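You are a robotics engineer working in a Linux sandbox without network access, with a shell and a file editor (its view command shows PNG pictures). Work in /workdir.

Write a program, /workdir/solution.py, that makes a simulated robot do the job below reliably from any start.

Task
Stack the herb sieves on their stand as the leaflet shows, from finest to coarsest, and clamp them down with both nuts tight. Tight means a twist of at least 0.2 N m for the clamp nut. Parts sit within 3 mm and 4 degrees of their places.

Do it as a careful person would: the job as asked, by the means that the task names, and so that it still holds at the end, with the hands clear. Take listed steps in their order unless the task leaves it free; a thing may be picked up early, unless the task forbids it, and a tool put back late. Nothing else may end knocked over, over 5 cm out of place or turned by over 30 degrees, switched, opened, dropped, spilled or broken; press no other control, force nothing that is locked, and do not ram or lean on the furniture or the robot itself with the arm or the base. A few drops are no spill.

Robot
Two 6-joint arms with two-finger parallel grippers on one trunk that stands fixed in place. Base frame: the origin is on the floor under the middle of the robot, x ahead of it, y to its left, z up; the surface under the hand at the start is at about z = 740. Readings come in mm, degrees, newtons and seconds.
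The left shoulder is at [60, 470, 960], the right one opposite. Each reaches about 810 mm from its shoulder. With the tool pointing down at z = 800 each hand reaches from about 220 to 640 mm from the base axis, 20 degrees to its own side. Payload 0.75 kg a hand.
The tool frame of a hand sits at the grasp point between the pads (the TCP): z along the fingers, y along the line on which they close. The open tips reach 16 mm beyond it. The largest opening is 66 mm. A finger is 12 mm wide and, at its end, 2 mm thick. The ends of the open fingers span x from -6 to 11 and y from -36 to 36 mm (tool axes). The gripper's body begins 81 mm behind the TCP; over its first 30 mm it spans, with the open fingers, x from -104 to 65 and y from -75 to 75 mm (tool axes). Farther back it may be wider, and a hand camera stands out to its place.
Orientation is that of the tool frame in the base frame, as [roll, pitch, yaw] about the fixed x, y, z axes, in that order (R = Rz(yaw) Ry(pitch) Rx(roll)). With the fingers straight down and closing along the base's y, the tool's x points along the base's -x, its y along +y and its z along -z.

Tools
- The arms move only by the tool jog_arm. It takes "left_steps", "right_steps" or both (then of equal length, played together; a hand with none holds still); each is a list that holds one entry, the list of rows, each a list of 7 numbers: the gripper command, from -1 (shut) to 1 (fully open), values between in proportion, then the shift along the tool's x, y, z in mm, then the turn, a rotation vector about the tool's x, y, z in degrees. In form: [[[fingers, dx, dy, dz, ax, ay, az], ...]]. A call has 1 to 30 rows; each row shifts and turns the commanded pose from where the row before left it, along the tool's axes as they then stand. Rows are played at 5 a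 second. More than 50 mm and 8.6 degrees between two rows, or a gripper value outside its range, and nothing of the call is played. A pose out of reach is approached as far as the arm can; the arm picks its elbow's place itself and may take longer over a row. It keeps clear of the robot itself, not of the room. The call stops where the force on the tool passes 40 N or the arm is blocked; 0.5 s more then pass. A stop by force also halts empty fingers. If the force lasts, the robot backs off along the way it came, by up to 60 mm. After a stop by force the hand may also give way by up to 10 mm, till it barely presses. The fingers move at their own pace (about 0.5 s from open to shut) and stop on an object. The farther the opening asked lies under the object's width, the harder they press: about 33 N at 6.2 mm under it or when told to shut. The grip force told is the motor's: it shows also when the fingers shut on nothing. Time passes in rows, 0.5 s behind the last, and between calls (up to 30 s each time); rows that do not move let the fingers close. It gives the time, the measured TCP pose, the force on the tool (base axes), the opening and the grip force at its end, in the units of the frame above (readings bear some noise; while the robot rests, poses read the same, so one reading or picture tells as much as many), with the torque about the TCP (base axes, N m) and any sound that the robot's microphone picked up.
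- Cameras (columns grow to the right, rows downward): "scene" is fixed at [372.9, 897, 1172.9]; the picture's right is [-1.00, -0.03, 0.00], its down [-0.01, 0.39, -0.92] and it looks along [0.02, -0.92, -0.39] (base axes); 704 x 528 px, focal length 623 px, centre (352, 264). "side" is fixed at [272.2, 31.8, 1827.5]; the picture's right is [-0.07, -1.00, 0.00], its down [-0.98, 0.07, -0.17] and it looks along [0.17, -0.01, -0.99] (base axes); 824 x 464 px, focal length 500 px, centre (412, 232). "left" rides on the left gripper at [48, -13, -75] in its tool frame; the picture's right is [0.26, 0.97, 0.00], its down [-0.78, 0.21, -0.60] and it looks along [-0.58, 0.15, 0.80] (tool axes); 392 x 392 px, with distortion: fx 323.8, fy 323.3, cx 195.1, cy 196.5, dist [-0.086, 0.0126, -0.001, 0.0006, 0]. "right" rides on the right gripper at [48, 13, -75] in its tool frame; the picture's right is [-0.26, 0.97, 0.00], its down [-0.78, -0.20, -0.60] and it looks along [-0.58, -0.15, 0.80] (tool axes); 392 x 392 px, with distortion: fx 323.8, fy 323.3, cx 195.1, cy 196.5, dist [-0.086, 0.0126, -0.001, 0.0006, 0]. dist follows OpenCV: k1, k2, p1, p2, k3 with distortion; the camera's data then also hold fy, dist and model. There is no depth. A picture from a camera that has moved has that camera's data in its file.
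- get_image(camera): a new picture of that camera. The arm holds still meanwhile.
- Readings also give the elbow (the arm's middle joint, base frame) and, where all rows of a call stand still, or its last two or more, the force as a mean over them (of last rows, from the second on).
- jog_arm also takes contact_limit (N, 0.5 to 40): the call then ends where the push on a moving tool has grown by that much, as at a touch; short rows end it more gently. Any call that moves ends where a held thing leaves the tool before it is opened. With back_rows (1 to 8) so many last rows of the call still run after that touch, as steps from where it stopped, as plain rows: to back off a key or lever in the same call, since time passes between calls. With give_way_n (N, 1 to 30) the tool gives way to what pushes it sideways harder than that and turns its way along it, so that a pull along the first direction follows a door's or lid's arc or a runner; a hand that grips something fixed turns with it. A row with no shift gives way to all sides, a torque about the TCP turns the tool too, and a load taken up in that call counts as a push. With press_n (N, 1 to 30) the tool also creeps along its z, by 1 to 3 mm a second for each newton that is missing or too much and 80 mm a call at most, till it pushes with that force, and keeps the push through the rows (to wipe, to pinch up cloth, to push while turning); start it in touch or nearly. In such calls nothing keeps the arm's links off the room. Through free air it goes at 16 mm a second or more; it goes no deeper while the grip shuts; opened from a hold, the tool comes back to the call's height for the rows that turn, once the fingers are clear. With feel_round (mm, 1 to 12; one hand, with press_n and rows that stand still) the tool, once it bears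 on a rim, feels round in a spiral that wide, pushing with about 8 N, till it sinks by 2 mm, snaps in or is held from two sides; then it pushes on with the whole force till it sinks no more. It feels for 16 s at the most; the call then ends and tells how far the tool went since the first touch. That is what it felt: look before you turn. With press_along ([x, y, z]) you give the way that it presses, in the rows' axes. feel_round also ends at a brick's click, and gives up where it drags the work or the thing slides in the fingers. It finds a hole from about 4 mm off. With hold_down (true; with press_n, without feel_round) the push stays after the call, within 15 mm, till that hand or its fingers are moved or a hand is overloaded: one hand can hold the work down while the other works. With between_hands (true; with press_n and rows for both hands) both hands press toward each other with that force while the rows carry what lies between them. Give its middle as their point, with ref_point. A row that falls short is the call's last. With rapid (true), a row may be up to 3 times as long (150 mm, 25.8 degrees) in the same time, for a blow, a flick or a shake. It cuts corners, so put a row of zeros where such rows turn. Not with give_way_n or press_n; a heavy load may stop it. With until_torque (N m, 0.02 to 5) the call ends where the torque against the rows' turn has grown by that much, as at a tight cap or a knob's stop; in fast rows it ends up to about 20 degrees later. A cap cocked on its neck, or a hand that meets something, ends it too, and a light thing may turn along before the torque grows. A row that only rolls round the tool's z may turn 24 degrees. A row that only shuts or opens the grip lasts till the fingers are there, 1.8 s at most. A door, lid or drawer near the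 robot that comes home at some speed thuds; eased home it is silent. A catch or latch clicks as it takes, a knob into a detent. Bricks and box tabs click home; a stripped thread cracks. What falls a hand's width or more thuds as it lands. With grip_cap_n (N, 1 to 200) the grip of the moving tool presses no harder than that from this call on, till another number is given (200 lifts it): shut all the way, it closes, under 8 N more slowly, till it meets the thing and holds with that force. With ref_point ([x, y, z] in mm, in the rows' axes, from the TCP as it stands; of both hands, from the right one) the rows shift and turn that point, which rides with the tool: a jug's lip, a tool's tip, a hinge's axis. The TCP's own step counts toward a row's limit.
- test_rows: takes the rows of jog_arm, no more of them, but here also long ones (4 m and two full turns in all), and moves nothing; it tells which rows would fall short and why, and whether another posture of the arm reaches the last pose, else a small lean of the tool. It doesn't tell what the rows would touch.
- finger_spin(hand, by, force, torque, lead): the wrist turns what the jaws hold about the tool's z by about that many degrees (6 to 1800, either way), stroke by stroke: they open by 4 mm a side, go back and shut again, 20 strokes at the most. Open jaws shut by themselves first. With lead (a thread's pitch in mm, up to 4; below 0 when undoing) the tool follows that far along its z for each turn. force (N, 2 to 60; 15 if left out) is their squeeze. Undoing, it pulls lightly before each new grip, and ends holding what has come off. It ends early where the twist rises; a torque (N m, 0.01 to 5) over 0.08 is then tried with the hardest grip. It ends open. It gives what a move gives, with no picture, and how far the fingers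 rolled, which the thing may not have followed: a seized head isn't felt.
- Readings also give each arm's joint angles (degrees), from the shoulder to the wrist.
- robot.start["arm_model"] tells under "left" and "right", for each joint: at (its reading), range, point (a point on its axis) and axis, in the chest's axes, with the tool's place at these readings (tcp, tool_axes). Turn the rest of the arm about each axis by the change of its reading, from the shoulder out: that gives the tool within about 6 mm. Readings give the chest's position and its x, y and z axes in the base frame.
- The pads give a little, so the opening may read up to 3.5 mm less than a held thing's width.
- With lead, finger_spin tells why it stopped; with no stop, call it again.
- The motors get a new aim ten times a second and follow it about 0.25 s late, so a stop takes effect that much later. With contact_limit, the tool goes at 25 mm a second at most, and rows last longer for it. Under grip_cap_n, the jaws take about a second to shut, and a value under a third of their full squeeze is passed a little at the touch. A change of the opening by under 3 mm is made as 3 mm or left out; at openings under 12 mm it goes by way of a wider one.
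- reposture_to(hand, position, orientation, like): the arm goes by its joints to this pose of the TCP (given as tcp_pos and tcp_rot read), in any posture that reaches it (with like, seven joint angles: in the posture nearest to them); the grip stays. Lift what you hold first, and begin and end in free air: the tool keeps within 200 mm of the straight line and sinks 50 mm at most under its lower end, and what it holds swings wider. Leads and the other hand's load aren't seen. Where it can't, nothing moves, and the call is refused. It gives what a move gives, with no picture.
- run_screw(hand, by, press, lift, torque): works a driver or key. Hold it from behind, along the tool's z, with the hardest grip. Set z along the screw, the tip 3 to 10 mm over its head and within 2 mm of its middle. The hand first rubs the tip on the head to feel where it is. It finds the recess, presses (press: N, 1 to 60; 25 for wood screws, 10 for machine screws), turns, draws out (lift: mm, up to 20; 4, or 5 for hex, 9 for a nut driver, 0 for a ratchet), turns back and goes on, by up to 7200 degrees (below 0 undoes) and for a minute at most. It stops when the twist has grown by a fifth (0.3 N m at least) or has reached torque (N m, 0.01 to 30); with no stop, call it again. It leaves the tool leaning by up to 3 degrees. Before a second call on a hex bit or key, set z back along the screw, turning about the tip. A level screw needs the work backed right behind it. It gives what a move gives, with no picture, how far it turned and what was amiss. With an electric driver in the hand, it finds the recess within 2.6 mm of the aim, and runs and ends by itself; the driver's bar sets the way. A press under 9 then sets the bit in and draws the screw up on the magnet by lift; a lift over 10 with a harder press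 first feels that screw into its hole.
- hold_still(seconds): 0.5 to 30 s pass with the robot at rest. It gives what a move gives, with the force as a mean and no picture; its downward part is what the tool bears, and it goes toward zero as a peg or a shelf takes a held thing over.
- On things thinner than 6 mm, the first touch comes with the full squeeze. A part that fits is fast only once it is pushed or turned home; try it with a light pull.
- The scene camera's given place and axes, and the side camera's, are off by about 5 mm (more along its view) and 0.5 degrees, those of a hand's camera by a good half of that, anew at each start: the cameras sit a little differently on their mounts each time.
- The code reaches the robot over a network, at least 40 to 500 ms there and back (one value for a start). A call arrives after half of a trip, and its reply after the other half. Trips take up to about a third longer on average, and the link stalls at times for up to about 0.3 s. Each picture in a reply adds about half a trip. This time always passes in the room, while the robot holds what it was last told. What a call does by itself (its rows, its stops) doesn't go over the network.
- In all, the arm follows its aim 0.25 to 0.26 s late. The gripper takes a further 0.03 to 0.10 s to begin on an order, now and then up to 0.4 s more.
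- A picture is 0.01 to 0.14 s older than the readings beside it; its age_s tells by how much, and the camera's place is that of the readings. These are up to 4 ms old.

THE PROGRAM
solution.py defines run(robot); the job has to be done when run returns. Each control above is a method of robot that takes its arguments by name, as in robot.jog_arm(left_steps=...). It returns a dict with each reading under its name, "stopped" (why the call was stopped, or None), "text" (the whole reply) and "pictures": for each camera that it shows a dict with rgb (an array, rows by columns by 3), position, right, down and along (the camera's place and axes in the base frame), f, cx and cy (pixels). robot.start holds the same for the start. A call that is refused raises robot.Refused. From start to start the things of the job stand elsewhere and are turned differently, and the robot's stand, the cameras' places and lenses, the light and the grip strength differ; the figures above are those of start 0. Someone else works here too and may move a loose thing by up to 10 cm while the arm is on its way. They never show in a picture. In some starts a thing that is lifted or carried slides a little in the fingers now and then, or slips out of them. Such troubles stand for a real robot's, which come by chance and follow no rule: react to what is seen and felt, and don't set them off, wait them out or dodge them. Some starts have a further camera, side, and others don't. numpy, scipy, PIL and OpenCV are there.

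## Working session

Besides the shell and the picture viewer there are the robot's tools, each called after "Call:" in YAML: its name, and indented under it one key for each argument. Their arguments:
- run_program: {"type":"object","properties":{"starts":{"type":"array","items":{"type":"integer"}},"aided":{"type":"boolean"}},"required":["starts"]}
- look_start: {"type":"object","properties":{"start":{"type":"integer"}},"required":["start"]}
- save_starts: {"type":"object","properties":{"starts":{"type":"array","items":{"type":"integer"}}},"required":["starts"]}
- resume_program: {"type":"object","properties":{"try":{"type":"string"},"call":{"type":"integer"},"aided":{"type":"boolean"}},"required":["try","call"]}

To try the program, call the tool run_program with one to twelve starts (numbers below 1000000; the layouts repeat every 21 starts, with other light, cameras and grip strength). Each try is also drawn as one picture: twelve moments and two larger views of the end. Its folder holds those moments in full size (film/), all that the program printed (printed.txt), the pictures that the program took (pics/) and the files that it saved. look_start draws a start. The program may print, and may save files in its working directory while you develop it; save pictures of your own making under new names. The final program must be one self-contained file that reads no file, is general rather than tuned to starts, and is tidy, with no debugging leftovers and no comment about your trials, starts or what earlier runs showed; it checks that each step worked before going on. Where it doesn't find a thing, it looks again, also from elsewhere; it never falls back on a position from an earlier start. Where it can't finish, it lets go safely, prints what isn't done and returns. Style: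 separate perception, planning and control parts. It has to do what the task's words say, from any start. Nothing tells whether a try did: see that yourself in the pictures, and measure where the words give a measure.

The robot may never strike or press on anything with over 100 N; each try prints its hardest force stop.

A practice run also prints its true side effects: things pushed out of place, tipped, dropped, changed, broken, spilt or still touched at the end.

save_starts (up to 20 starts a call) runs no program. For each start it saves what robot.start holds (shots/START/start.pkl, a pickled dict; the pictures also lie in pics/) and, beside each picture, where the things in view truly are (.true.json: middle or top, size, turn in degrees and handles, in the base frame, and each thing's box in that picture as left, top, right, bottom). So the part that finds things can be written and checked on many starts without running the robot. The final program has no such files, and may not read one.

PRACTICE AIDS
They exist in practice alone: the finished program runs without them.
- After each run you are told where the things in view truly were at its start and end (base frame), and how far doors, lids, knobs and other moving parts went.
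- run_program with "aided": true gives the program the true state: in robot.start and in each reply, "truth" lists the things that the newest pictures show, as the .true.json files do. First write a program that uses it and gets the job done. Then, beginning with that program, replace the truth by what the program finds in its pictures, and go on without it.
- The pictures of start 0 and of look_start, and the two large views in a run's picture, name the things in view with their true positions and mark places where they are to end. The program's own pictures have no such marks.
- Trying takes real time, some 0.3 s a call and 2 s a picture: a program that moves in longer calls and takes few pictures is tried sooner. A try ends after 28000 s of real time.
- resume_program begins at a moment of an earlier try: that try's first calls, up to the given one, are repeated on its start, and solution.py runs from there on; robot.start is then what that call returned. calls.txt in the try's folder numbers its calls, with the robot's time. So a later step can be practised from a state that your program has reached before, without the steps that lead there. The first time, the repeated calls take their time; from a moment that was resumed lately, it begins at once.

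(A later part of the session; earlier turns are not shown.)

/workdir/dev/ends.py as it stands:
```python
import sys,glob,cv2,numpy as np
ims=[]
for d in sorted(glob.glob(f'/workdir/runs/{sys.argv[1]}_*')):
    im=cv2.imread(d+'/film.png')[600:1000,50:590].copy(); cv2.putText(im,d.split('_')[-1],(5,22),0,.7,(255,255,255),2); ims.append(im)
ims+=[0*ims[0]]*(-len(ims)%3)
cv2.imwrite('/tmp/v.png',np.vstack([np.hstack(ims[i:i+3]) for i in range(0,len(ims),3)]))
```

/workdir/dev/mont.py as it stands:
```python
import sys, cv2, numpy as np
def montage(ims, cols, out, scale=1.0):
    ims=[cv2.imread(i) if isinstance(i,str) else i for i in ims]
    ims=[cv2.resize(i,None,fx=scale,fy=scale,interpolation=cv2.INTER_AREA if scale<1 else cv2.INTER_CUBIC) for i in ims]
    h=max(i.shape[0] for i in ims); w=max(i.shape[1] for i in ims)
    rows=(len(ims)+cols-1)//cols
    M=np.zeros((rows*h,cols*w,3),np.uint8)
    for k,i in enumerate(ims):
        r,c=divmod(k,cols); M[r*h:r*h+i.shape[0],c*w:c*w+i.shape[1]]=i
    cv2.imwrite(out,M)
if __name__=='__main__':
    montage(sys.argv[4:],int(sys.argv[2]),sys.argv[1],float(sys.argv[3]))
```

Call:
run_program:
  starts: [128,129,130,131,132,133]

```text
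start 128: the program ran to its end; ended at 1420 s after 877 calls; force stops 0; side effects: none; picture: runs/047_start128/film.png
truly, at the start (base frame, mm): catch pan middle [324.0, -124.0, 753.0], turned -150.0 degrees; green sieve middle [320.0, 238.0, 753.0], turned 168.0 degrees; red sieve middle [412.0, 426.0, 753.0], turned 42.0 degrees; blue sieve middle [434.0, -393.0, 753.0], turned 66.0 degrees; yellow sieve middle [641.0, 330.0, 753.0], turned -109.0 degrees; purple sieve middle [674.0, 194.0, 753.0], turned -169.0 degrees; orange sieve middle [321.0, 56.0, 753.0], turned 58.0 degrees; sieve lid middle [591.0, -227.0, 753.0], turned 108.0 degrees; clamp bar middle [420.0, 71.0, 755.0], turned -88.0 degrees; clamp nut middle [523.0, 320.0, 749.0], turned -60.0 degrees; clamp nut middle [610.0, 84.0, 749.0], turned 88.0 degrees; sieve stand middle [520.0, 80.0, 847.0], turned -90.0 degrees
truly, at the end (base frame, mm): catch pan middle [514.0, 77.0, 772.0], turned -112.0 degrees; green sieve middle [514.0, 78.0, 791.0], turned 92.0 degrees; red sieve middle [514.0, 78.0, 810.0], turned -21.0 degrees; blue sieve middle [515.0, 78.0, 829.0], turned 143.0 degrees; yellow sieve middle [515.0, 78.0, 848.0], turned -129.0 degrees; purple sieve middle [515.0, 78.0, 867.0], turned -162.0 degrees; orange sieve middle [515.0, 77.0, 886.0], turned 28.0 degrees; sieve lid middle [515.0, 77.0, 905.0], turned 143.0 degrees; clamp bar middle [515.0, 77.0, 917.0], turned -91.0 degrees; clamp nut middle [516.0, 141.0, 942.0], turned 167.0 degrees; clamp nut middle [513.0, 13.0, 942.0], turned 148.0 degrees
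The sieves are stacked and clamped.

start 129: the program ran to its end; ended at 1349 s after 827 calls; force stops 0; side effects: none; picture: runs/047_start129/film.png
truly, at the start (base frame, mm): catch pan middle [268.0, -20.0, 753.0], turned 38.0 degrees; green sieve middle [448.0, 277.0, 753.0], turned -3.0 degrees; red sieve middle [406.0, 509.0, 753.0], turned 54.0 degrees; blue sieve middle [427.0, -260.0, 753.0], turned 122.0 degrees; yellow sieve middle [600.0, 322.0, 753.0], turned 144.0 degrees; purple sieve middle [577.0, 193.0, 753.0], turned 126.0 degrees; orange sieve middle [558.0, -143.0, 753.0], turned 123.0 degrees; sieve lid middle [583.0, -400.0, 753.0], turned -37.0 degrees; clamp bar middle [411.0, 57.0, 755.0], turned -103.0 degrees; clamp nut middle [372.0, 287.0, 749.0], turned 84.0 degrees; clamp nut middle [284.0, -270.0, 749.0], turned 71.0 degrees; sieve stand middle [520.0, 30.0, 847.0], turned -90.0 degrees
truly, at the end (base frame, mm): catch pan middle [512.0, 31.0, 772.0], turned 124.0 degrees; green sieve middle [513.0, 30.0, 791.0], turned -46.0 degrees; red sieve middle [513.0, 30.0, 810.0], turned -45.0 degrees; blue sieve middle [514.0, 30.0, 829.0], turned 177.0 degrees; yellow sieve middle [513.0, 30.0, 848.0], turned 72.0 degrees; purple sieve middle [513.0, 29.0, 867.0], turned 74.0 degrees; orange sieve middle [513.0, 29.0, 886.0], turned 147.0 degrees; sieve lid middle [513.0, 30.0, 905.0], turned 33.0 degrees; clamp bar middle [511.0, 31.0, 917.0], turned -93.0 degrees; clamp nut middle [514.0, 94.0, 942.0], turned -51.0 degrees; clamp nut middle [509.0, -34.0, 942.0], turned -168.0 degrees
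Trying again, because the lid does not show over the stand.
The sieves are stacked and clamped.

start 130: the program ran to its end; ended at 1323 s after 825 calls; force stops 0; side effects: none; picture: runs/047_start130/film.png
truly, at the start (base frame, mm): catch pan middle [392.0, -332.0, 753.0], turned 104.0 degrees; green sieve middle [328.0, 108.0, 753.0], turned 91.0 degrees; red sieve middle [472.0, 303.0, 753.0], turned 167.0 degrees; blue sieve middle [658.0, -319.0, 753.0], turned 37.0 degrees; yellow sieve middle [567.0, 466.0, 753.0], turned -156.0 degrees; purple sieve middle [697.0, 202.0, 753.0], turned 13.0 degrees; orange sieve middle [385.0, -181.0, 753.0], turned 7.0 degrees; sieve lid middle [609.0, -168.0, 753.0], turned 68.0 degrees; clamp bar middle [377.0, -43.0, 755.0], turned 138.0 degrees; clamp nut middle [559.0, 245.0, 749.0], turned 82.0 degrees; clamp nut middle [527.0, -324.0, 749.0], turned -99.0 degrees; sieve stand middle [570.0, 30.0, 847.0], turned -90.0 degrees
truly, at the end (base frame, mm): catch pan middle [561.0, 23.0, 772.0], turned 177.0 degrees; green sieve middle [561.0, 23.0, 791.0], turned 56.0 degrees; red sieve middle [561.0, 23.0, 810.0], turned 104.0 degrees; blue sieve middle [562.0, 23.0, 829.0], turned 57.0 degrees; yellow sieve middle [562.0, 24.0, 848.0], turned 120.0 degrees; purple sieve middle [561.0, 23.0, 867.0], turned 23.0 degrees; orange sieve middle [561.0, 23.0, 886.0], turned 37.0 degrees; sieve lid middle [562.0, 22.0, 905.0], turned 112.0 degrees; clamp bar middle [561.0, 23.0, 917.0], turned 93.0 degrees; clamp nut middle [556.0, 87.0, 942.0], turned -38.0 degrees; clamp nut middle [566.0, -41.0, 942.0], turned -26.0 degrees
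The sieves are stacked and clamped.

start 131: the program ran to its end; ended at 1629 s after 971 calls; force stops 0; side effects: none; picture: runs/047_start131/film.png
truly, at the start (base frame, mm): catch pan middle [405.0, -459.0, 753.0], turned -168.0 degrees; green sieve middle [387.0, -208.0, 753.0], turned -124.0 degrees; red sieve middle [446.0, 274.0, 753.0], turned -72.0 degrees; blue sieve middle [620.0, -418.0, 753.0], turned 175.0 degrees; yellow sieve middle [479.0, 121.0, 753.0], turned 179.0 degrees; purple sieve middle [536.0, -8.0, 753.0], turned -114.0 degrees; orange sieve middle [360.0, -335.0, 753.0], turned 150.0 degrees; sieve lid middle [493.0, -578.0, 753.0], turned -89.0 degrees; clamp bar middle [653.0, -165.0, 755.0], turned -103.0 degrees; clamp nut middle [386.0, 4.0, 749.0], turned -66.0 degrees; clamp nut middle [618.0, -292.0, 749.0], turned -114.0 degrees; sieve stand middle [520.0, -170.0, 847.0], turned -90.0 degrees
truly, at the end (base frame, mm): catch pan middle [512.0, -162.0, 772.0], turned -75.0 degrees; green sieve middle [512.0, -162.0, 791.0], turned -68.0 degrees; red sieve middle [512.0, -161.0, 810.0], turned -165.0 degrees; blue sieve middle [512.0, -161.0, 829.0], turned -111.0 degrees; yellow sieve middle [513.0, -161.0, 848.0], turned 169.0 degrees; purple sieve middle [513.0, -161.0, 867.0], turned 43.0 degrees; orange sieve middle [512.0, -161.0, 886.0], turned -126.0 degrees; sieve lid middle [512.0, -161.0, 905.0], turned -19.0 degrees; clamp bar middle [512.0, -161.0, 917.0], turned -89.0 degrees; clamp nut middle [511.0, -97.0, 942.0], turned 130.0 degrees; clamp nut middle [512.0, -225.0, 942.0], turned -66.0 degrees; sieve stand middle [511.0, -161.0, 847.0], turned -89.0 degrees; cooling coil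 middle [340.0, 750.0, 793.0], turned -90.0 degrees; tall tripod middle [535.0, 665.0, 789.0], turned -90.0 degrees; parts block middle [340.0, 750.0, 750.0], turned -90.0 degrees
Trying again, because a move was stopped: stopped in row 7 (right hand): the held thing left the tool; the commanded pose is now the measured one.
The sieves are stacked and clamped.

start 132: the program ran to its end; ended at 1469 s after 927 calls; force stops 0; side effects: none; picture: runs/047_start132/film.png
truly, at the start (base frame, mm): catch pan middle [670.0, -123.0, 753.0], turned 94.0 degrees; green sieve middle [489.0, -18.0, 753.0], turned 100.0 degrees; red sieve middle [374.0, 161.0, 753.0], turned -52.0 degrees; blue sieve middle [594.0, -368.0, 753.0], turned -60.0 degrees; yellow sieve middle [650.0, 98.0, 753.0], turned -161.0 degrees; purple sieve middle [342.0, -49.0, 753.0], turned 20.0 degrees; orange sieve middle [382.0, -326.0, 753.0], turned -83.0 degrees; sieve lid middle [386.0, -480.0, 753.0], turned 159.0 degrees; clamp bar middle [362.0, -201.0, 755.0], turned -177.0 degrees; clamp nut middle [569.0, -30.0, 749.0], turned 24.0 degrees; clamp nut middle [305.0, -146.0, 749.0], turned 64.0 degrees; cooling coil middle [340.0, 750.0, 793.0], turned -90.0 degrees; tall tripod middle [535.0, 665.0, 789.0], turned -90.0 degrees; parts block middle [340.0, 750.0, 750.0], turned -90.0 degrees; sieve stand middle [520.0, -170.0, 847.0], turned -90.0 degrees; cooling bucket middle [545.0, 785.0, 775.0], turned -90.0 degrees
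truly, at the end (base frame, mm): catch pan middle [509.0, -157.0, 772.0], turned 88.0 degrees; green sieve middle [509.0, -157.0, 791.0], turned 88.0 degrees; red sieve middle [509.0, -158.0, 810.0], turned -40.0 degrees; blue sieve middle [510.0, -158.0, 829.0], turned 21.0 degrees; yellow sieve middle [511.0, -159.0, 848.0], turned -145.0 degrees; purple sieve middle [510.0, -159.0, 867.0], turned 31.0 degrees; orange sieve middle [510.0, -159.0, 886.0], turned -6.0 degrees; sieve lid middle [510.0, -159.0, 905.0], turned -88.0 degrees; clamp bar middle [508.0, -158.0, 917.0], turned -90.0 degrees; clamp nut middle [507.0, -93.0, 942.0], turned -157.0 degrees; clamp nut middle [509.0, -221.0, 942.0], turned 136.0 degrees; sieve stand middle [508.0, -157.0, 847.0], turned -89.0 degrees; tall tripod middle [535.0, 665.0, 789.0], turned -90.0 degrees; parts block middle [340.0, 750.0, 750.0], turned -90.0 degrees
The sieves are stacked and clamped.

start 133: the program ran to its end; ended at 1301 s after 831 calls; force stops 0; side effects: none; picture: runs/047_start133/film.png
truly, at the start (base frame, mm): catch pan middle [573.0, -371.0, 753.0], turned -171.0 degrees; green sieve middle [479.0, 224.0, 753.0], turned 90.0 degrees; red sieve middle [540.0, 330.0, 753.0], turned -13.0 degrees; blue sieve middle [540.0, -115.0, 753.0], turned 14.0 degrees; yellow sieve middle [360.0, 411.0, 753.0], turned -125.0 degrees; purple sieve middle [638.0, 202.0, 753.0], turned 110.0 degrees; orange sieve middle [361.0, 144.0, 753.0], turned 14.0 degrees; sieve lid middle [541.0, -249.0, 753.0], turned -62.0 degrees; clamp bar middle [406.0, -150.0, 755.0], turned -75.0 degrees; clamp nut middle [376.0, 233.0, 749.0], turned 159.0 degrees; clamp nut middle [456.0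, -400.0, 749.0], turned -156.0 degrees; sieve stand middle [520.0, 30.0, 847.0], turned -90.0 degrees
truly, at the end (base frame, mm): catch pan middle [515.0, 30.0, 772.0], turned -95.0 degrees; green sieve middle [515.0, 31.0, 791.0], turned 27.0 degrees; red sieve middle [515.0, 31.0, 810.0], turned -87.0 degrees; blue sieve middle [515.0, 32.0, 829.0], turned 1.0 degrees; yellow sieve middle [515.0, 32.0, 848.0], turned 152.0 degrees; purple sieve middle [515.0, 31.0, 867.0], turned 101.0 degrees; orange sieve middle [516.0, 31.0, 886.0], turned 49.0 degrees; sieve lid middle [516.0, 32.0, 905.0], turned -31.0 degrees; clamp bar middle [516.0, 31.0, 917.0], turned -92.0 degrees; clamp nut middle [517.0, 95.0, 942.0], turned -3.0 degrees; clamp nut middle [513.0, -33.0, 942.0], turned -111.0 degrees
The sieves are stacked and clamped.
```

```bash
cd /workdir; cmp solution.py dev/final_v3.txt && echo same; ls runs | tail -8; python3 dev/ends.py 047
```

```text
same
046_start2
046_start5
047_start128
047_start129
047_start130
047_start131
047_start132
047_start133
```

View /tmp/v.png

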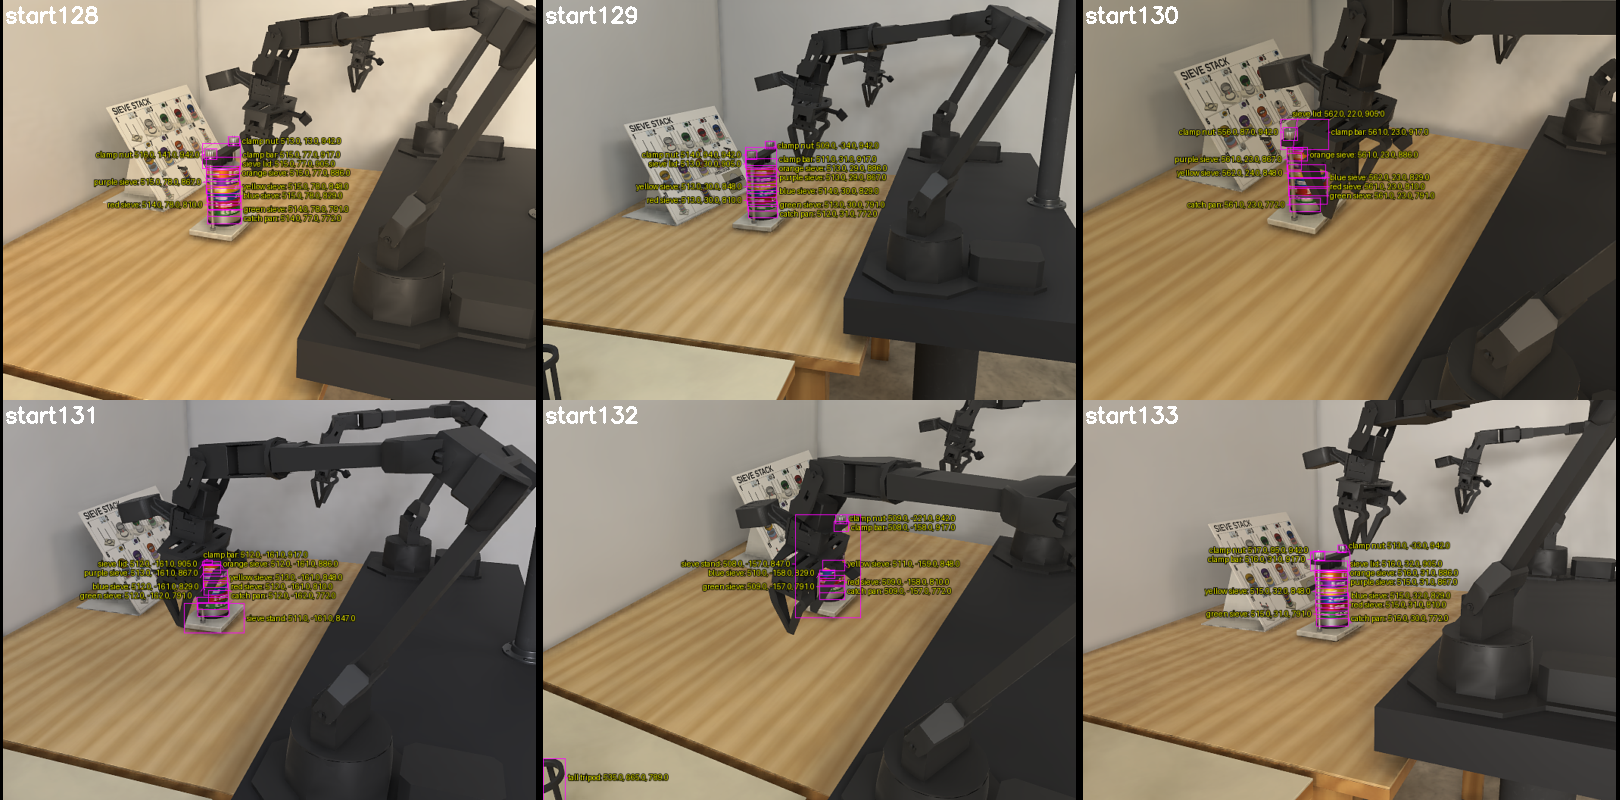

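Call:
run_program:
  starts: [134,135,136,137,138,139]

```text
start 134: the program ran to its end; ended at 1317 s after 859 calls; force stops 0; side effects: none; picture: runs/048_start134/film.png
truly, at the start (base frame, mm): catch pan middle [321.0, -317.0, 753.0], turned -161.0 degrees; green sieve middle [728.0, 236.0, 753.0], turned 160.0 degrees; red sieve middle [357.0, 345.0, 753.0], turned 143.0 degrees; blue sieve middle [636.0, -156.0, 753.0], turned 99.0 degrees; yellow sieve middle [367.0, 197.0, 753.0], turned 75.0 degrees; purple sieve middle [588.0, 139.0, 753.0], turned -57.0 degrees; orange sieve middle [466.0, -246.0, 753.0], turned -46.0 degrees; sieve lid middle [631.0, -310.0, 753.0], turned 54.0 degrees; clamp bar middle [416.0, -92.0, 755.0], turned 77.0 degrees; clamp nut middle [404.0, 91.0, 749.0], turned -177.0 degrees; clamp nut middle [524.0, -422.0, 749.0], turned 25.0 degrees; sieve stand middle [520.0, -70.0, 847.0], turned -90.0 degrees
truly, at the end (base frame, mm): catch pan middle [513.0, -66.0, 772.0], turned -84.0 degrees; green sieve middle [513.0, -67.0, 791.0], turned 160.0 degrees; red sieve middle [514.0, -68.0, 810.0], turned 97.0 degrees; blue sieve middle [514.0, -68.0, 829.0], turned 85.0 degrees; yellow sieve middle [515.0, -67.0, 848.0], turned 17.0 degrees; purple sieve middle [515.0, -67.0, 867.0], turned -38.0 degrees; orange sieve middle [515.0, -68.0, 886.0], turned 24.0 degrees; sieve lid middle [514.0, -68.0, 905.0], turned 97.0 degrees; clamp bar middle [514.0, -68.0, 917.0], turned 90.0 degrees; clamp nut middle [514.0, -3.0, 942.0], turned 104.0 degrees; clamp nut middle [514.0, -131.0, 942.0], turned 89.0 degrees
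Trying again, because the red has moved.
The sieves are stacked and clamped.

start 135: the program ran to its end; ended at 1691 s after 897 calls; force stops 0; side effects: none; picture: runs/048_start135/film.png
truly, at the start (base frame, mm): catch pan middle [497.0, -245.0, 753.0], turned 99.0 degrees; green sieve middle [324.0, 129.0, 753.0], turned 83.0 degrees; red sieve middle [510.0, 229.0, 753.0], turned -99.0 degrees; blue sieve middle [561.0, -364.0, 753.0], turned 90.0 degrees; yellow sieve middle [683.0, 259.0, 753.0], turned 113.0 degrees; purple sieve middle [693.0, 114.0, 753.0], turned 106.0 degrees; orange sieve middle [567.0, -128.0, 753.0], turned 170.0 degrees; sieve lid middle [609.0, -239.0, 753.0], turned 169.0 degrees; clamp bar middle [368.0, -126.0, 755.0], turned -168.0 degrees; clamp nut middle [417.0, 265.0, 749.0], turned -132.0 degrees; clamp nut middle [332.0, -66.0, 749.0], turned 78.0 degrees; sieve stand middle [520.0, 30.0, 847.0], turned -90.0 degrees
truly, at the end (base frame, mm): catch pan middle [514.0, 32.0, 772.0], turned 158.0 degrees; green sieve middle [515.0, 32.0, 791.0], turned 27.0 degrees; red sieve middle [516.0, 31.0, 810.0], turned -166.0 degrees; blue sieve middle [516.0, 31.0, 829.0], turned 165.0 degrees; yellow sieve middle [515.0, 30.0, 848.0], turned 122.0 degrees; purple sieve middle [515.0, 30.0, 867.0], turned 118.0 degrees; orange sieve middle [515.0, 31.0, 886.0], turned 162.0 degrees; sieve lid middle [515.0, 31.0, 905.0], turned -148.0 degrees; clamp bar middle [515.0, 31.0, 917.0], turned -92.0 degrees; clamp nut middle [516.0, 95.0, 942.0], turned 98.0 degrees; clamp nut middle [513.0, -33.0, 942.0], turned 57.0 degrees
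Trying again, because the nut has moved.
The sieves are stacked and clamped.

start 136: the program ran to its end; ended at 1395 s after 897 calls; force stops 0; side effects: none; picture: runs/048_start136/film.png
truly, at the start (base frame, mm): catch pan middle [378.0, -319.0, 753.0], turned -68.0 degrees; green sieve middle [385.0, 6.0, 753.0], turned 20.0 degrees; red sieve middle [391.0, 190.0, 753.0], turned 80.0 degrees; blue sieve middle [574.0, -216.0, 753.0], turned 176.0 degrees; yellow sieve middle [522.0, 318.0, 753.0], turned 38.0 degrees; purple sieve middle [673.0, 117.0, 753.0], turned 88.0 degrees; orange sieve middle [487.0, -520.0, 753.0], turned 82.0 degrees; sieve lid middle [672.0, -241.0, 753.0], turned 92.0 degrees; clamp bar middle [415.0, -173.0, 755.0], turned 38.0 degrees; clamp nut middle [420.0, 105.0, 749.0], turned -158.0 degrees; clamp nut middle [598.0, -444.0, 749.0], turned -168.0 degrees; sieve stand middle [570.0, -70.0, 847.0], turned -90.0 degrees
truly, at the end (base frame, mm): catch pan middle [560.0, -62.0, 772.0], turned -1.0 degrees; green sieve middle [561.0, -62.0, 791.0], turned -4.0 degrees; red sieve middle [561.0, -62.0, 810.0], turned 36.0 degrees; blue sieve middle [561.0, -63.0, 829.0], turned -145.0 degrees; yellow sieve middle [561.0, -63.0, 848.0], turned -32.0 degrees; purple sieve middle [561.0, -63.0, 867.0], turned 99.0 degrees; orange sieve middle [562.0, -63.0, 886.0], turned 160.0 degrees; sieve lid middle [562.0, -63.0, 905.0], turned 151.0 degrees; clamp bar middle [562.0, -62.0, 917.0], turned 92.0 degrees; clamp nut middle [559.0, 2.0, 942.0], turned 69.0 degrees; clamp nut middle [562.0, -126.0, 942.0], turned -112.0 degrees
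The sieves are stacked and clamped.

start 137: the program ran to its end; ended at 1773 s after 871 calls; force stops 0; side effects: none; picture: runs/048_start137/film.png
truly, at the start (base frame, mm): catch pan middle [271.0, -250.0, 753.0], turned 12.0 degrees; green sieve middle [455.0, 185.0, 753.0], turned -90.0 degrees; red sieve middle [440.0, 324.0, 753.0], turned 150.0 degrees; blue sieve middle [604.0, -118.0, 753.0], turned -178.0 degrees; yellow sieve middle [678.0, 221.0, 753.0], turned 7.0 degrees; purple sieve middle [565.0, 219.0, 753.0], turned -93.0 degrees; orange sieve middle [277.0, -4.0, 753.0], turned 65.0 degrees; sieve lid middle [592.0, -301.0, 753.0], turned 31.0 degrees; clamp bar middle [396.0, 52.0, 755.0], turned 61.0 degrees; clamp nut middle [488.0, 433.0, 749.0], turned 74.0 degrees; clamp nut middle [455.0, -189.0, 749.0], turned -83.0 degrees; sieve stand middle [520.0, 30.0, 847.0], turned -90.0 degrees
truly, at the end (base frame, mm): catch pan middle [509.0, 22.0, 772.0], turned 139.0 degrees; green sieve middle [509.0, 23.0, 791.0], turned -144.0 degrees; red sieve middle [509.0, 22.0, 810.0], turned 115.0 degrees; blue sieve middle [509.0, 21.0, 829.0], turned 171.0 degrees; yellow sieve middle [509.0, 22.0, 848.0], turned 15.0 degrees; purple sieve middle [509.0, 22.0, 867.0], turned -137.0 degrees; orange sieve middle [509.0, 22.0, 886.0], turned 76.0 degrees; sieve lid middle [508.0, 22.0, 905.0], turned 82.0 degrees; clamp bar middle [511.0, 22.0, 917.0], turned 92.0 degrees; clamp nut middle [507.0, 86.0, 942.0], turned -65.0 degrees; clamp nut middle [512.0, -42.0, 942.0], turned -55.0 degrees
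Trying again, because the orange has moved.
The sieves are stacked and clamped.

start 138: the program ran to its end; ended at 1622 s after 971 calls; force stops 0; side effects: none; picture: runs/048_start138/film.png
truly, at the start (base frame, mm): catch pan middle [534.0, -294.0, 753.0], turned -136.0 degrees; green sieve middle [271.0, 174.0, 753.0], turned -93.0 degrees; red sieve middle [376.0, 283.0, 753.0], turned 6.0 degrees; blue sieve middle [273.0, 29.0, 753.0], turned -161.0 degrees; yellow sieve middle [331.0, 486.0, 753.0], turned 121.0 degrees; purple sieve middle [526.0, -38.0, 753.0], turned -160.0 degrees; orange sieve middle [395.0, 78.0, 753.0], turned 16.0 degrees; sieve lid middle [563.0, -168.0, 753.0], turned -2.0 degrees; clamp bar middle [363.0, 374.0, 755.0], turned 8.0 degrees; clamp nut middle [611.0, 443.0, 749.0], turned -165.0 degrees; clamp nut middle [667.0, 119.0, 749.0], turned -2.0 degrees; sieve stand middle [520.0, 130.0, 847.0], turned -90.0 degrees
truly, at the end (base frame, mm): catch pan middle [512.0, 120.0, 772.0], turned -69.0 degrees; green sieve middle [512.0, 120.0, 791.0], turned 149.0 degrees; red sieve middle [511.0, 120.0, 810.0], turned -59.0 degrees; blue sieve middle [511.0, 120.0, 829.0], turned 150.0 degrees; yellow sieve middle [511.0, 119.0, 848.0], turned 4.0 degrees; purple sieve middle [511.0, 119.0, 867.0], turned -78.0 degrees; orange sieve middle [512.0, 119.0, 886.0], turned -37.0 degrees; sieve lid middle [512.0, 119.0, 905.0], turned 31.0 degrees; clamp bar middle [512.0, 118.0, 917.0], turned 88.0 degrees; clamp nut middle [513.0, 183.0, 942.0], turned -179.0 degrees; clamp nut middle [509.0, 55.0, 941.0], turned -54.0 degrees; sieve stand middle [511.0, 119.0, 847.0], turned -92.0 degrees
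Trying again, because the purple has moved.
Trying again, because a move was stopped: stopped in row 7 (left hand): the held thing left the tool; the commanded pose is now the measured one.
The sieves are stacked and clamped.

start 139: the program ran to its end; ended at 1503 s after 958 calls; force stops 0; side effects: none; picture: runs/048_start139/film.png
truly, at the start (base frame, mm): catch pan middle [359.0, -307.0, 753.0], turned -62.0 degrees; green sieve middle [273.0, 175.0, 753.0], turned 53.0 degrees; red sieve middle [343.0, 336.0, 753.0], turned -119.0 degrees; blue sieve middle [601.0, -144.0, 753.0], turned -78.0 degrees; yellow sieve middle [591.0, 345.0, 753.0], turned 117.0 degrees; purple sieve middle [657.0, 136.0, 753.0], turned 95.0 degrees; orange sieve middle [316.0, -62.0, 753.0], turned 168.0 degrees; sieve lid middle [441.0, -165.0, 753.0], turned -172.0 degrees; clamp bar middle [432.0, 32.0, 755.0], turned -87.0 degrees; clamp nut middle [541.0, 195.0, 749.0], turned 52.0 degrees; clamp nut middle [600.0, -255.0, 749.0], turned 47.0 degrees; sieve stand middle [520.0, 30.0, 847.0], turned -90.0 degrees
truly, at the end (base frame, mm): catch pan middle [515.0, 29.0, 772.0], turned -9.0 degrees; green sieve middle [515.0, 29.0, 791.0], turned -63.0 degrees; red sieve middle [514.0, 28.0, 810.0], turned 166.0 degrees; blue sieve middle [514.0, 28.0, 829.0], turned -106.0 degrees; yellow sieve middle [514.0, 27.0, 848.0], turned 49.0 degrees; purple sieve middle [513.0, 27.0, 867.0], turned 107.0 degrees; orange sieve middle [513.0, 27.0, 886.0], turned -157.0 degrees; sieve lid middle [513.0, 27.0, 905.0], turned -149.0 degrees; clamp bar middle [514.0, 27.0, 917.0], turned -89.0 degrees; clamp nut middle [541.0, 181.0, 753.0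], turned 136.0 degrees; clamp nut middle [600.0, -255.0, 749.0], turned 47.0 degrees
Trying again, because a move was stopped: stopped in row 4 (left hand): the held thing left the tool; the commanded pose is now the measured one.
Trying again, because the left hand does not hold the nut.
Trying again, because the nut is not to be found.
Trying again, because the nut is not to be found.
Trying again, because the nut is not to be found.
Trying again, because the nut is not to be found.
Trying again, because the nut is not to be found.
Stopped because the nut is not to be found. Not done: fit the left nut, fit the right nut, run the left nut down, tighten the right nut, tighten the left nut, put the stand back, check the stack, take the hands away.
```

```bash
cd /workdir; ls runs/047_start129 runs/047_start129/pics | head -20; ls runs/047_start129/pics | wc -l; grep -n "left the tool" runs/047_start131/calls.txt | head; sed -n 1,5p runs/047_start129/calls.txt
```

```text
runs/047_start129:
calls.txt
film
film.png
pics
printed.txt
solution.py

runs/047_start129/pics:
000_left.json
000_left.png
000_right.json
000_right.png
000_scene.json
000_scene.png
000_side.json
000_side.png
002_left.json
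002_left.png
003_right.json
490
1 2.4 s jog_arm
2 2.5 s get_image
3 2.7 s get_image
4 4.9 s jog_arm
5 5.0 s get_image
```

```bash
cd /workdir; cmp solution.py dev/final_v3.txt && echo same; python3 dev/ends.py 048; cp /tmp/v.png /tmp/ends48.png; grep -n -v -E "jog_arm$|get_image$" runs/048_start139/calls.txt | head -20; ls runs/048_start139/film; ls runs/048_start139/pics/*.png | tail -250 | head -60 | xargs -n1 basename | tr '\n' ' '
```

```text
same
00_0s.png
01_52s.png
02_110s.png
03_189s.png
04_262s.png
05_363s.png
06_502s.png
07_689s.png
08_895s.png
09_1104s.png
10_1295s.png
11_1503s.png
404_right.png 407_left.png 408_right.png 410_left.png 411_right.png 413_left.png 414_right.png 418_left.png 419_right.png 423_right.png 431_left.png 437_right.png 438_left.png 440_right.png 441_left.png 445_right.png 446_left.png 448_right.png 449_left.png 453_right.png 454_left.png 457_right.png 458_left.png 464_right.png 470_left.png 475_right.png 476_left.png 478_right.png 479_left.png 490_right.png 491_left.png 493_right.png 494_left.png 498_right.png 499_left.png 502_right.png 503_left.png 507_left.png 518_right.png 522_left.png 523_right.png 525_left.png 526_right.png 536_left.png 537_right.png 546_left.png 547_right.png 549_left.png 551_right.png 553_left.png 554_right.png 557_left.png 558_right.png 563_left.png 572_right.png 577_left.png 580_left.png 583_left.png 592_left.png 594_left.png 
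```

View /tmp/ends48.png

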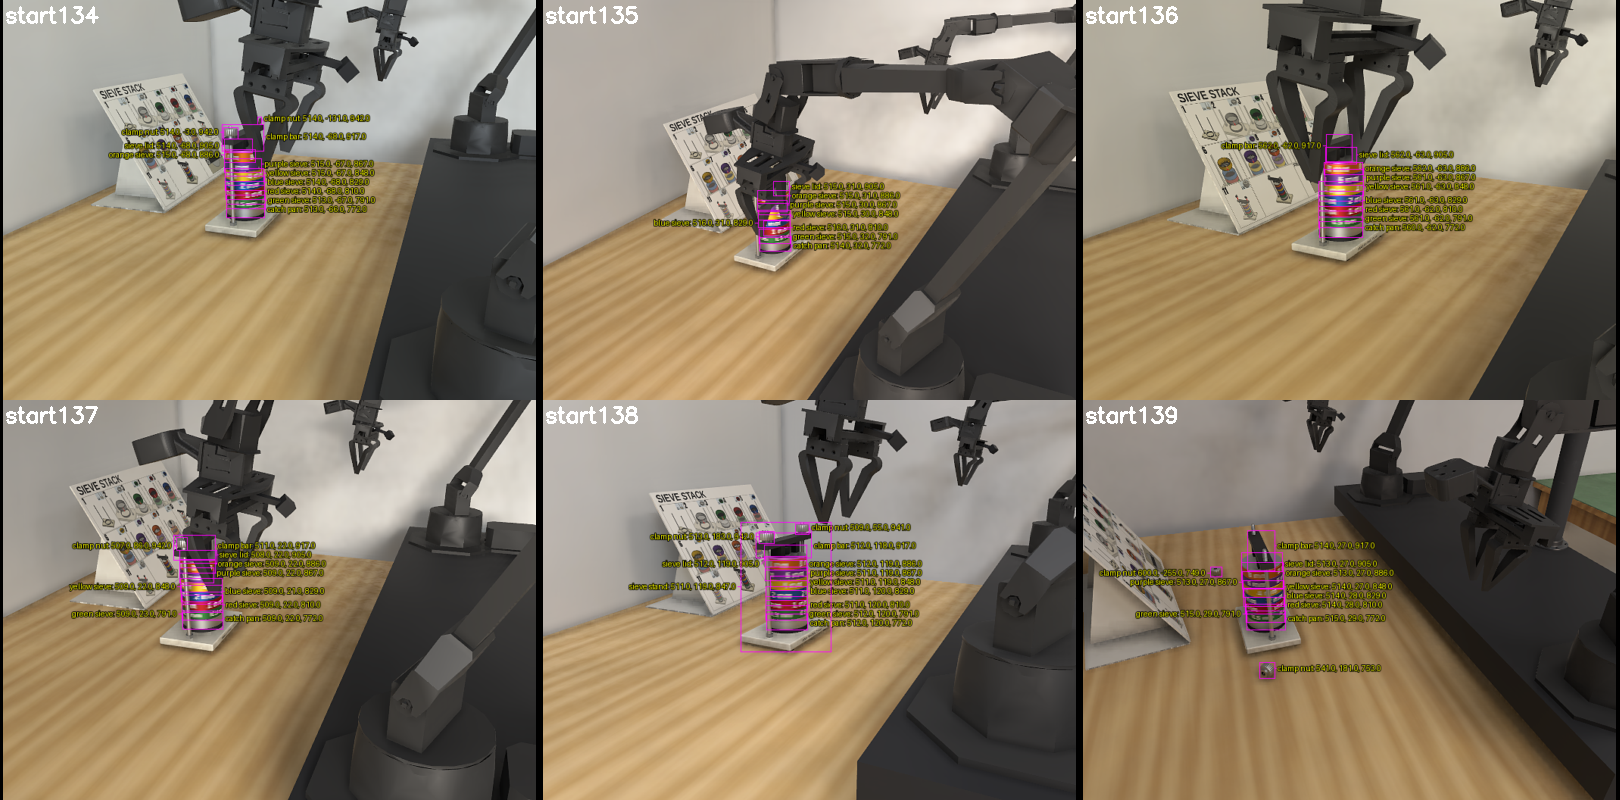

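View /workdir/runs/048_start139/film.png

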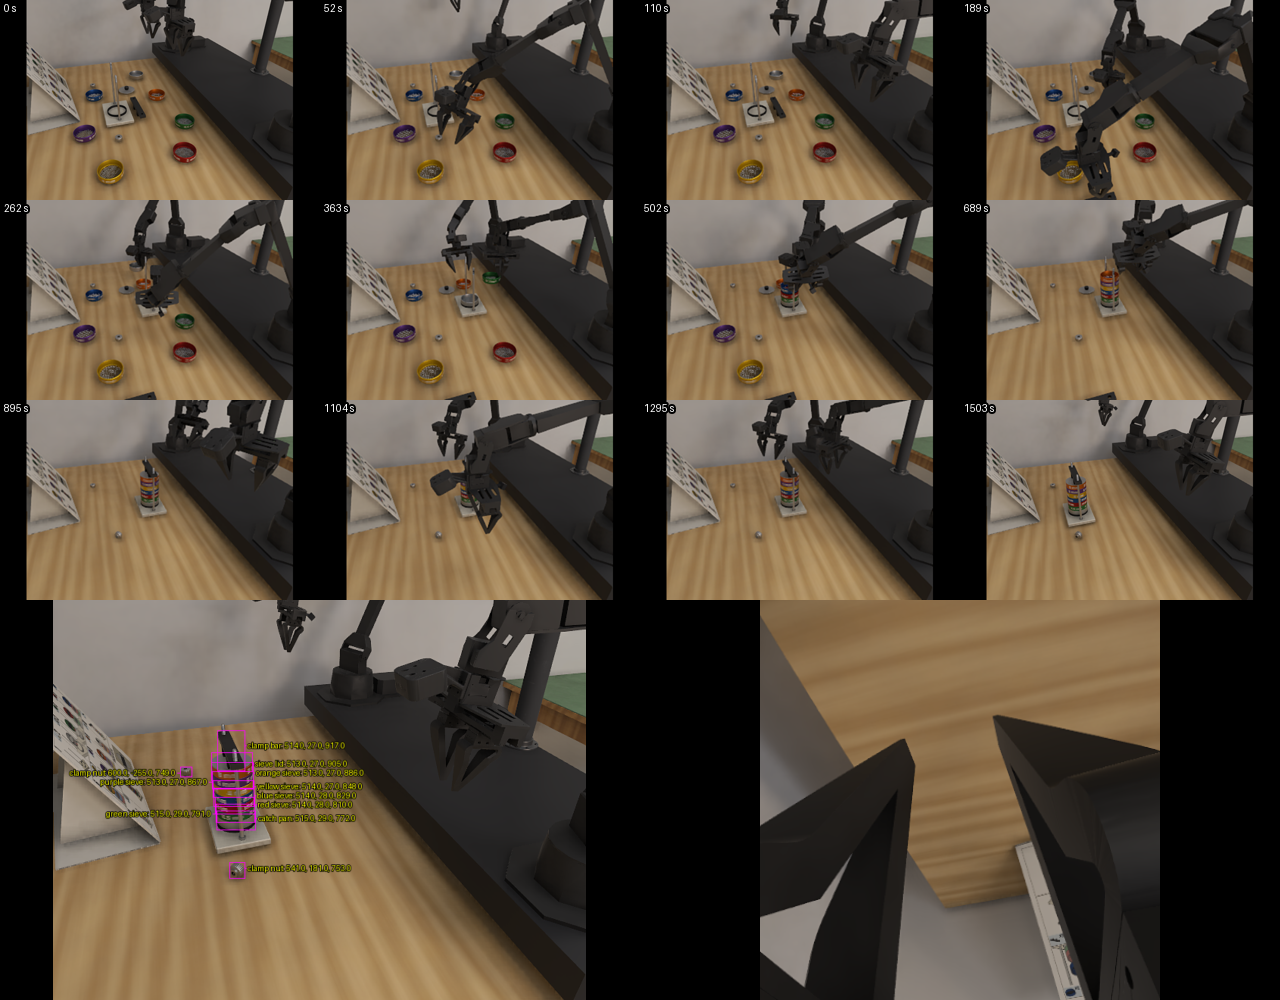

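```bash
cd /workdir; sed -n 570,605p runs/048_start139/calls.txt | tr '\n' ';'; cd runs/048_start139/pics; python3 /workdir/dev/mont.py /tmp/v.png 4 1 577_left.png 580_left.png 583_left.png 592_left.png 594_left.png $(ls 59[5-9]_*.png 60[0-9]_*.png 61[0-9]_*.png | head -7)
```

```text
570 903.5 s get_image;571 906.3 s jog_arm;572 906.4 s get_image;573 908.8 s jog_arm;574 908.9 s get_image;575 911.0 s jog_arm;576 911.2 s get_image;577 915.0 s jog_arm;578 917.0 s jog_arm;579 917.2 s get_image;580 920.0 s jog_arm;581 922.8 s jog_arm;582 922.9 s get_image;583 925.3 s jog_arm;584 925.4 s get_image;585 927.8 s jog_arm;586 927.9 s get_image;587 932.3 s jog_arm;588 932.4 s get_image;589 935.5 s jog_arm;590 935.6 s get_image;591 939.2 s jog_arm;592 939.3 s get_image;593 943.3 s jog_arm;594 943.4 s get_image;595 945.5 s jog_arm;596 945.6 s get_image;597 949.4 s jog_arm;598 949.5 s get_image;599 951.9 s jog_arm;600 952.0 s get_image;601 954.4 s jog_arm;602 954.5 s get_image;603 957.3 s jog_arm;604 957.5 s get_image;605 959.8 s jog_arm;
```

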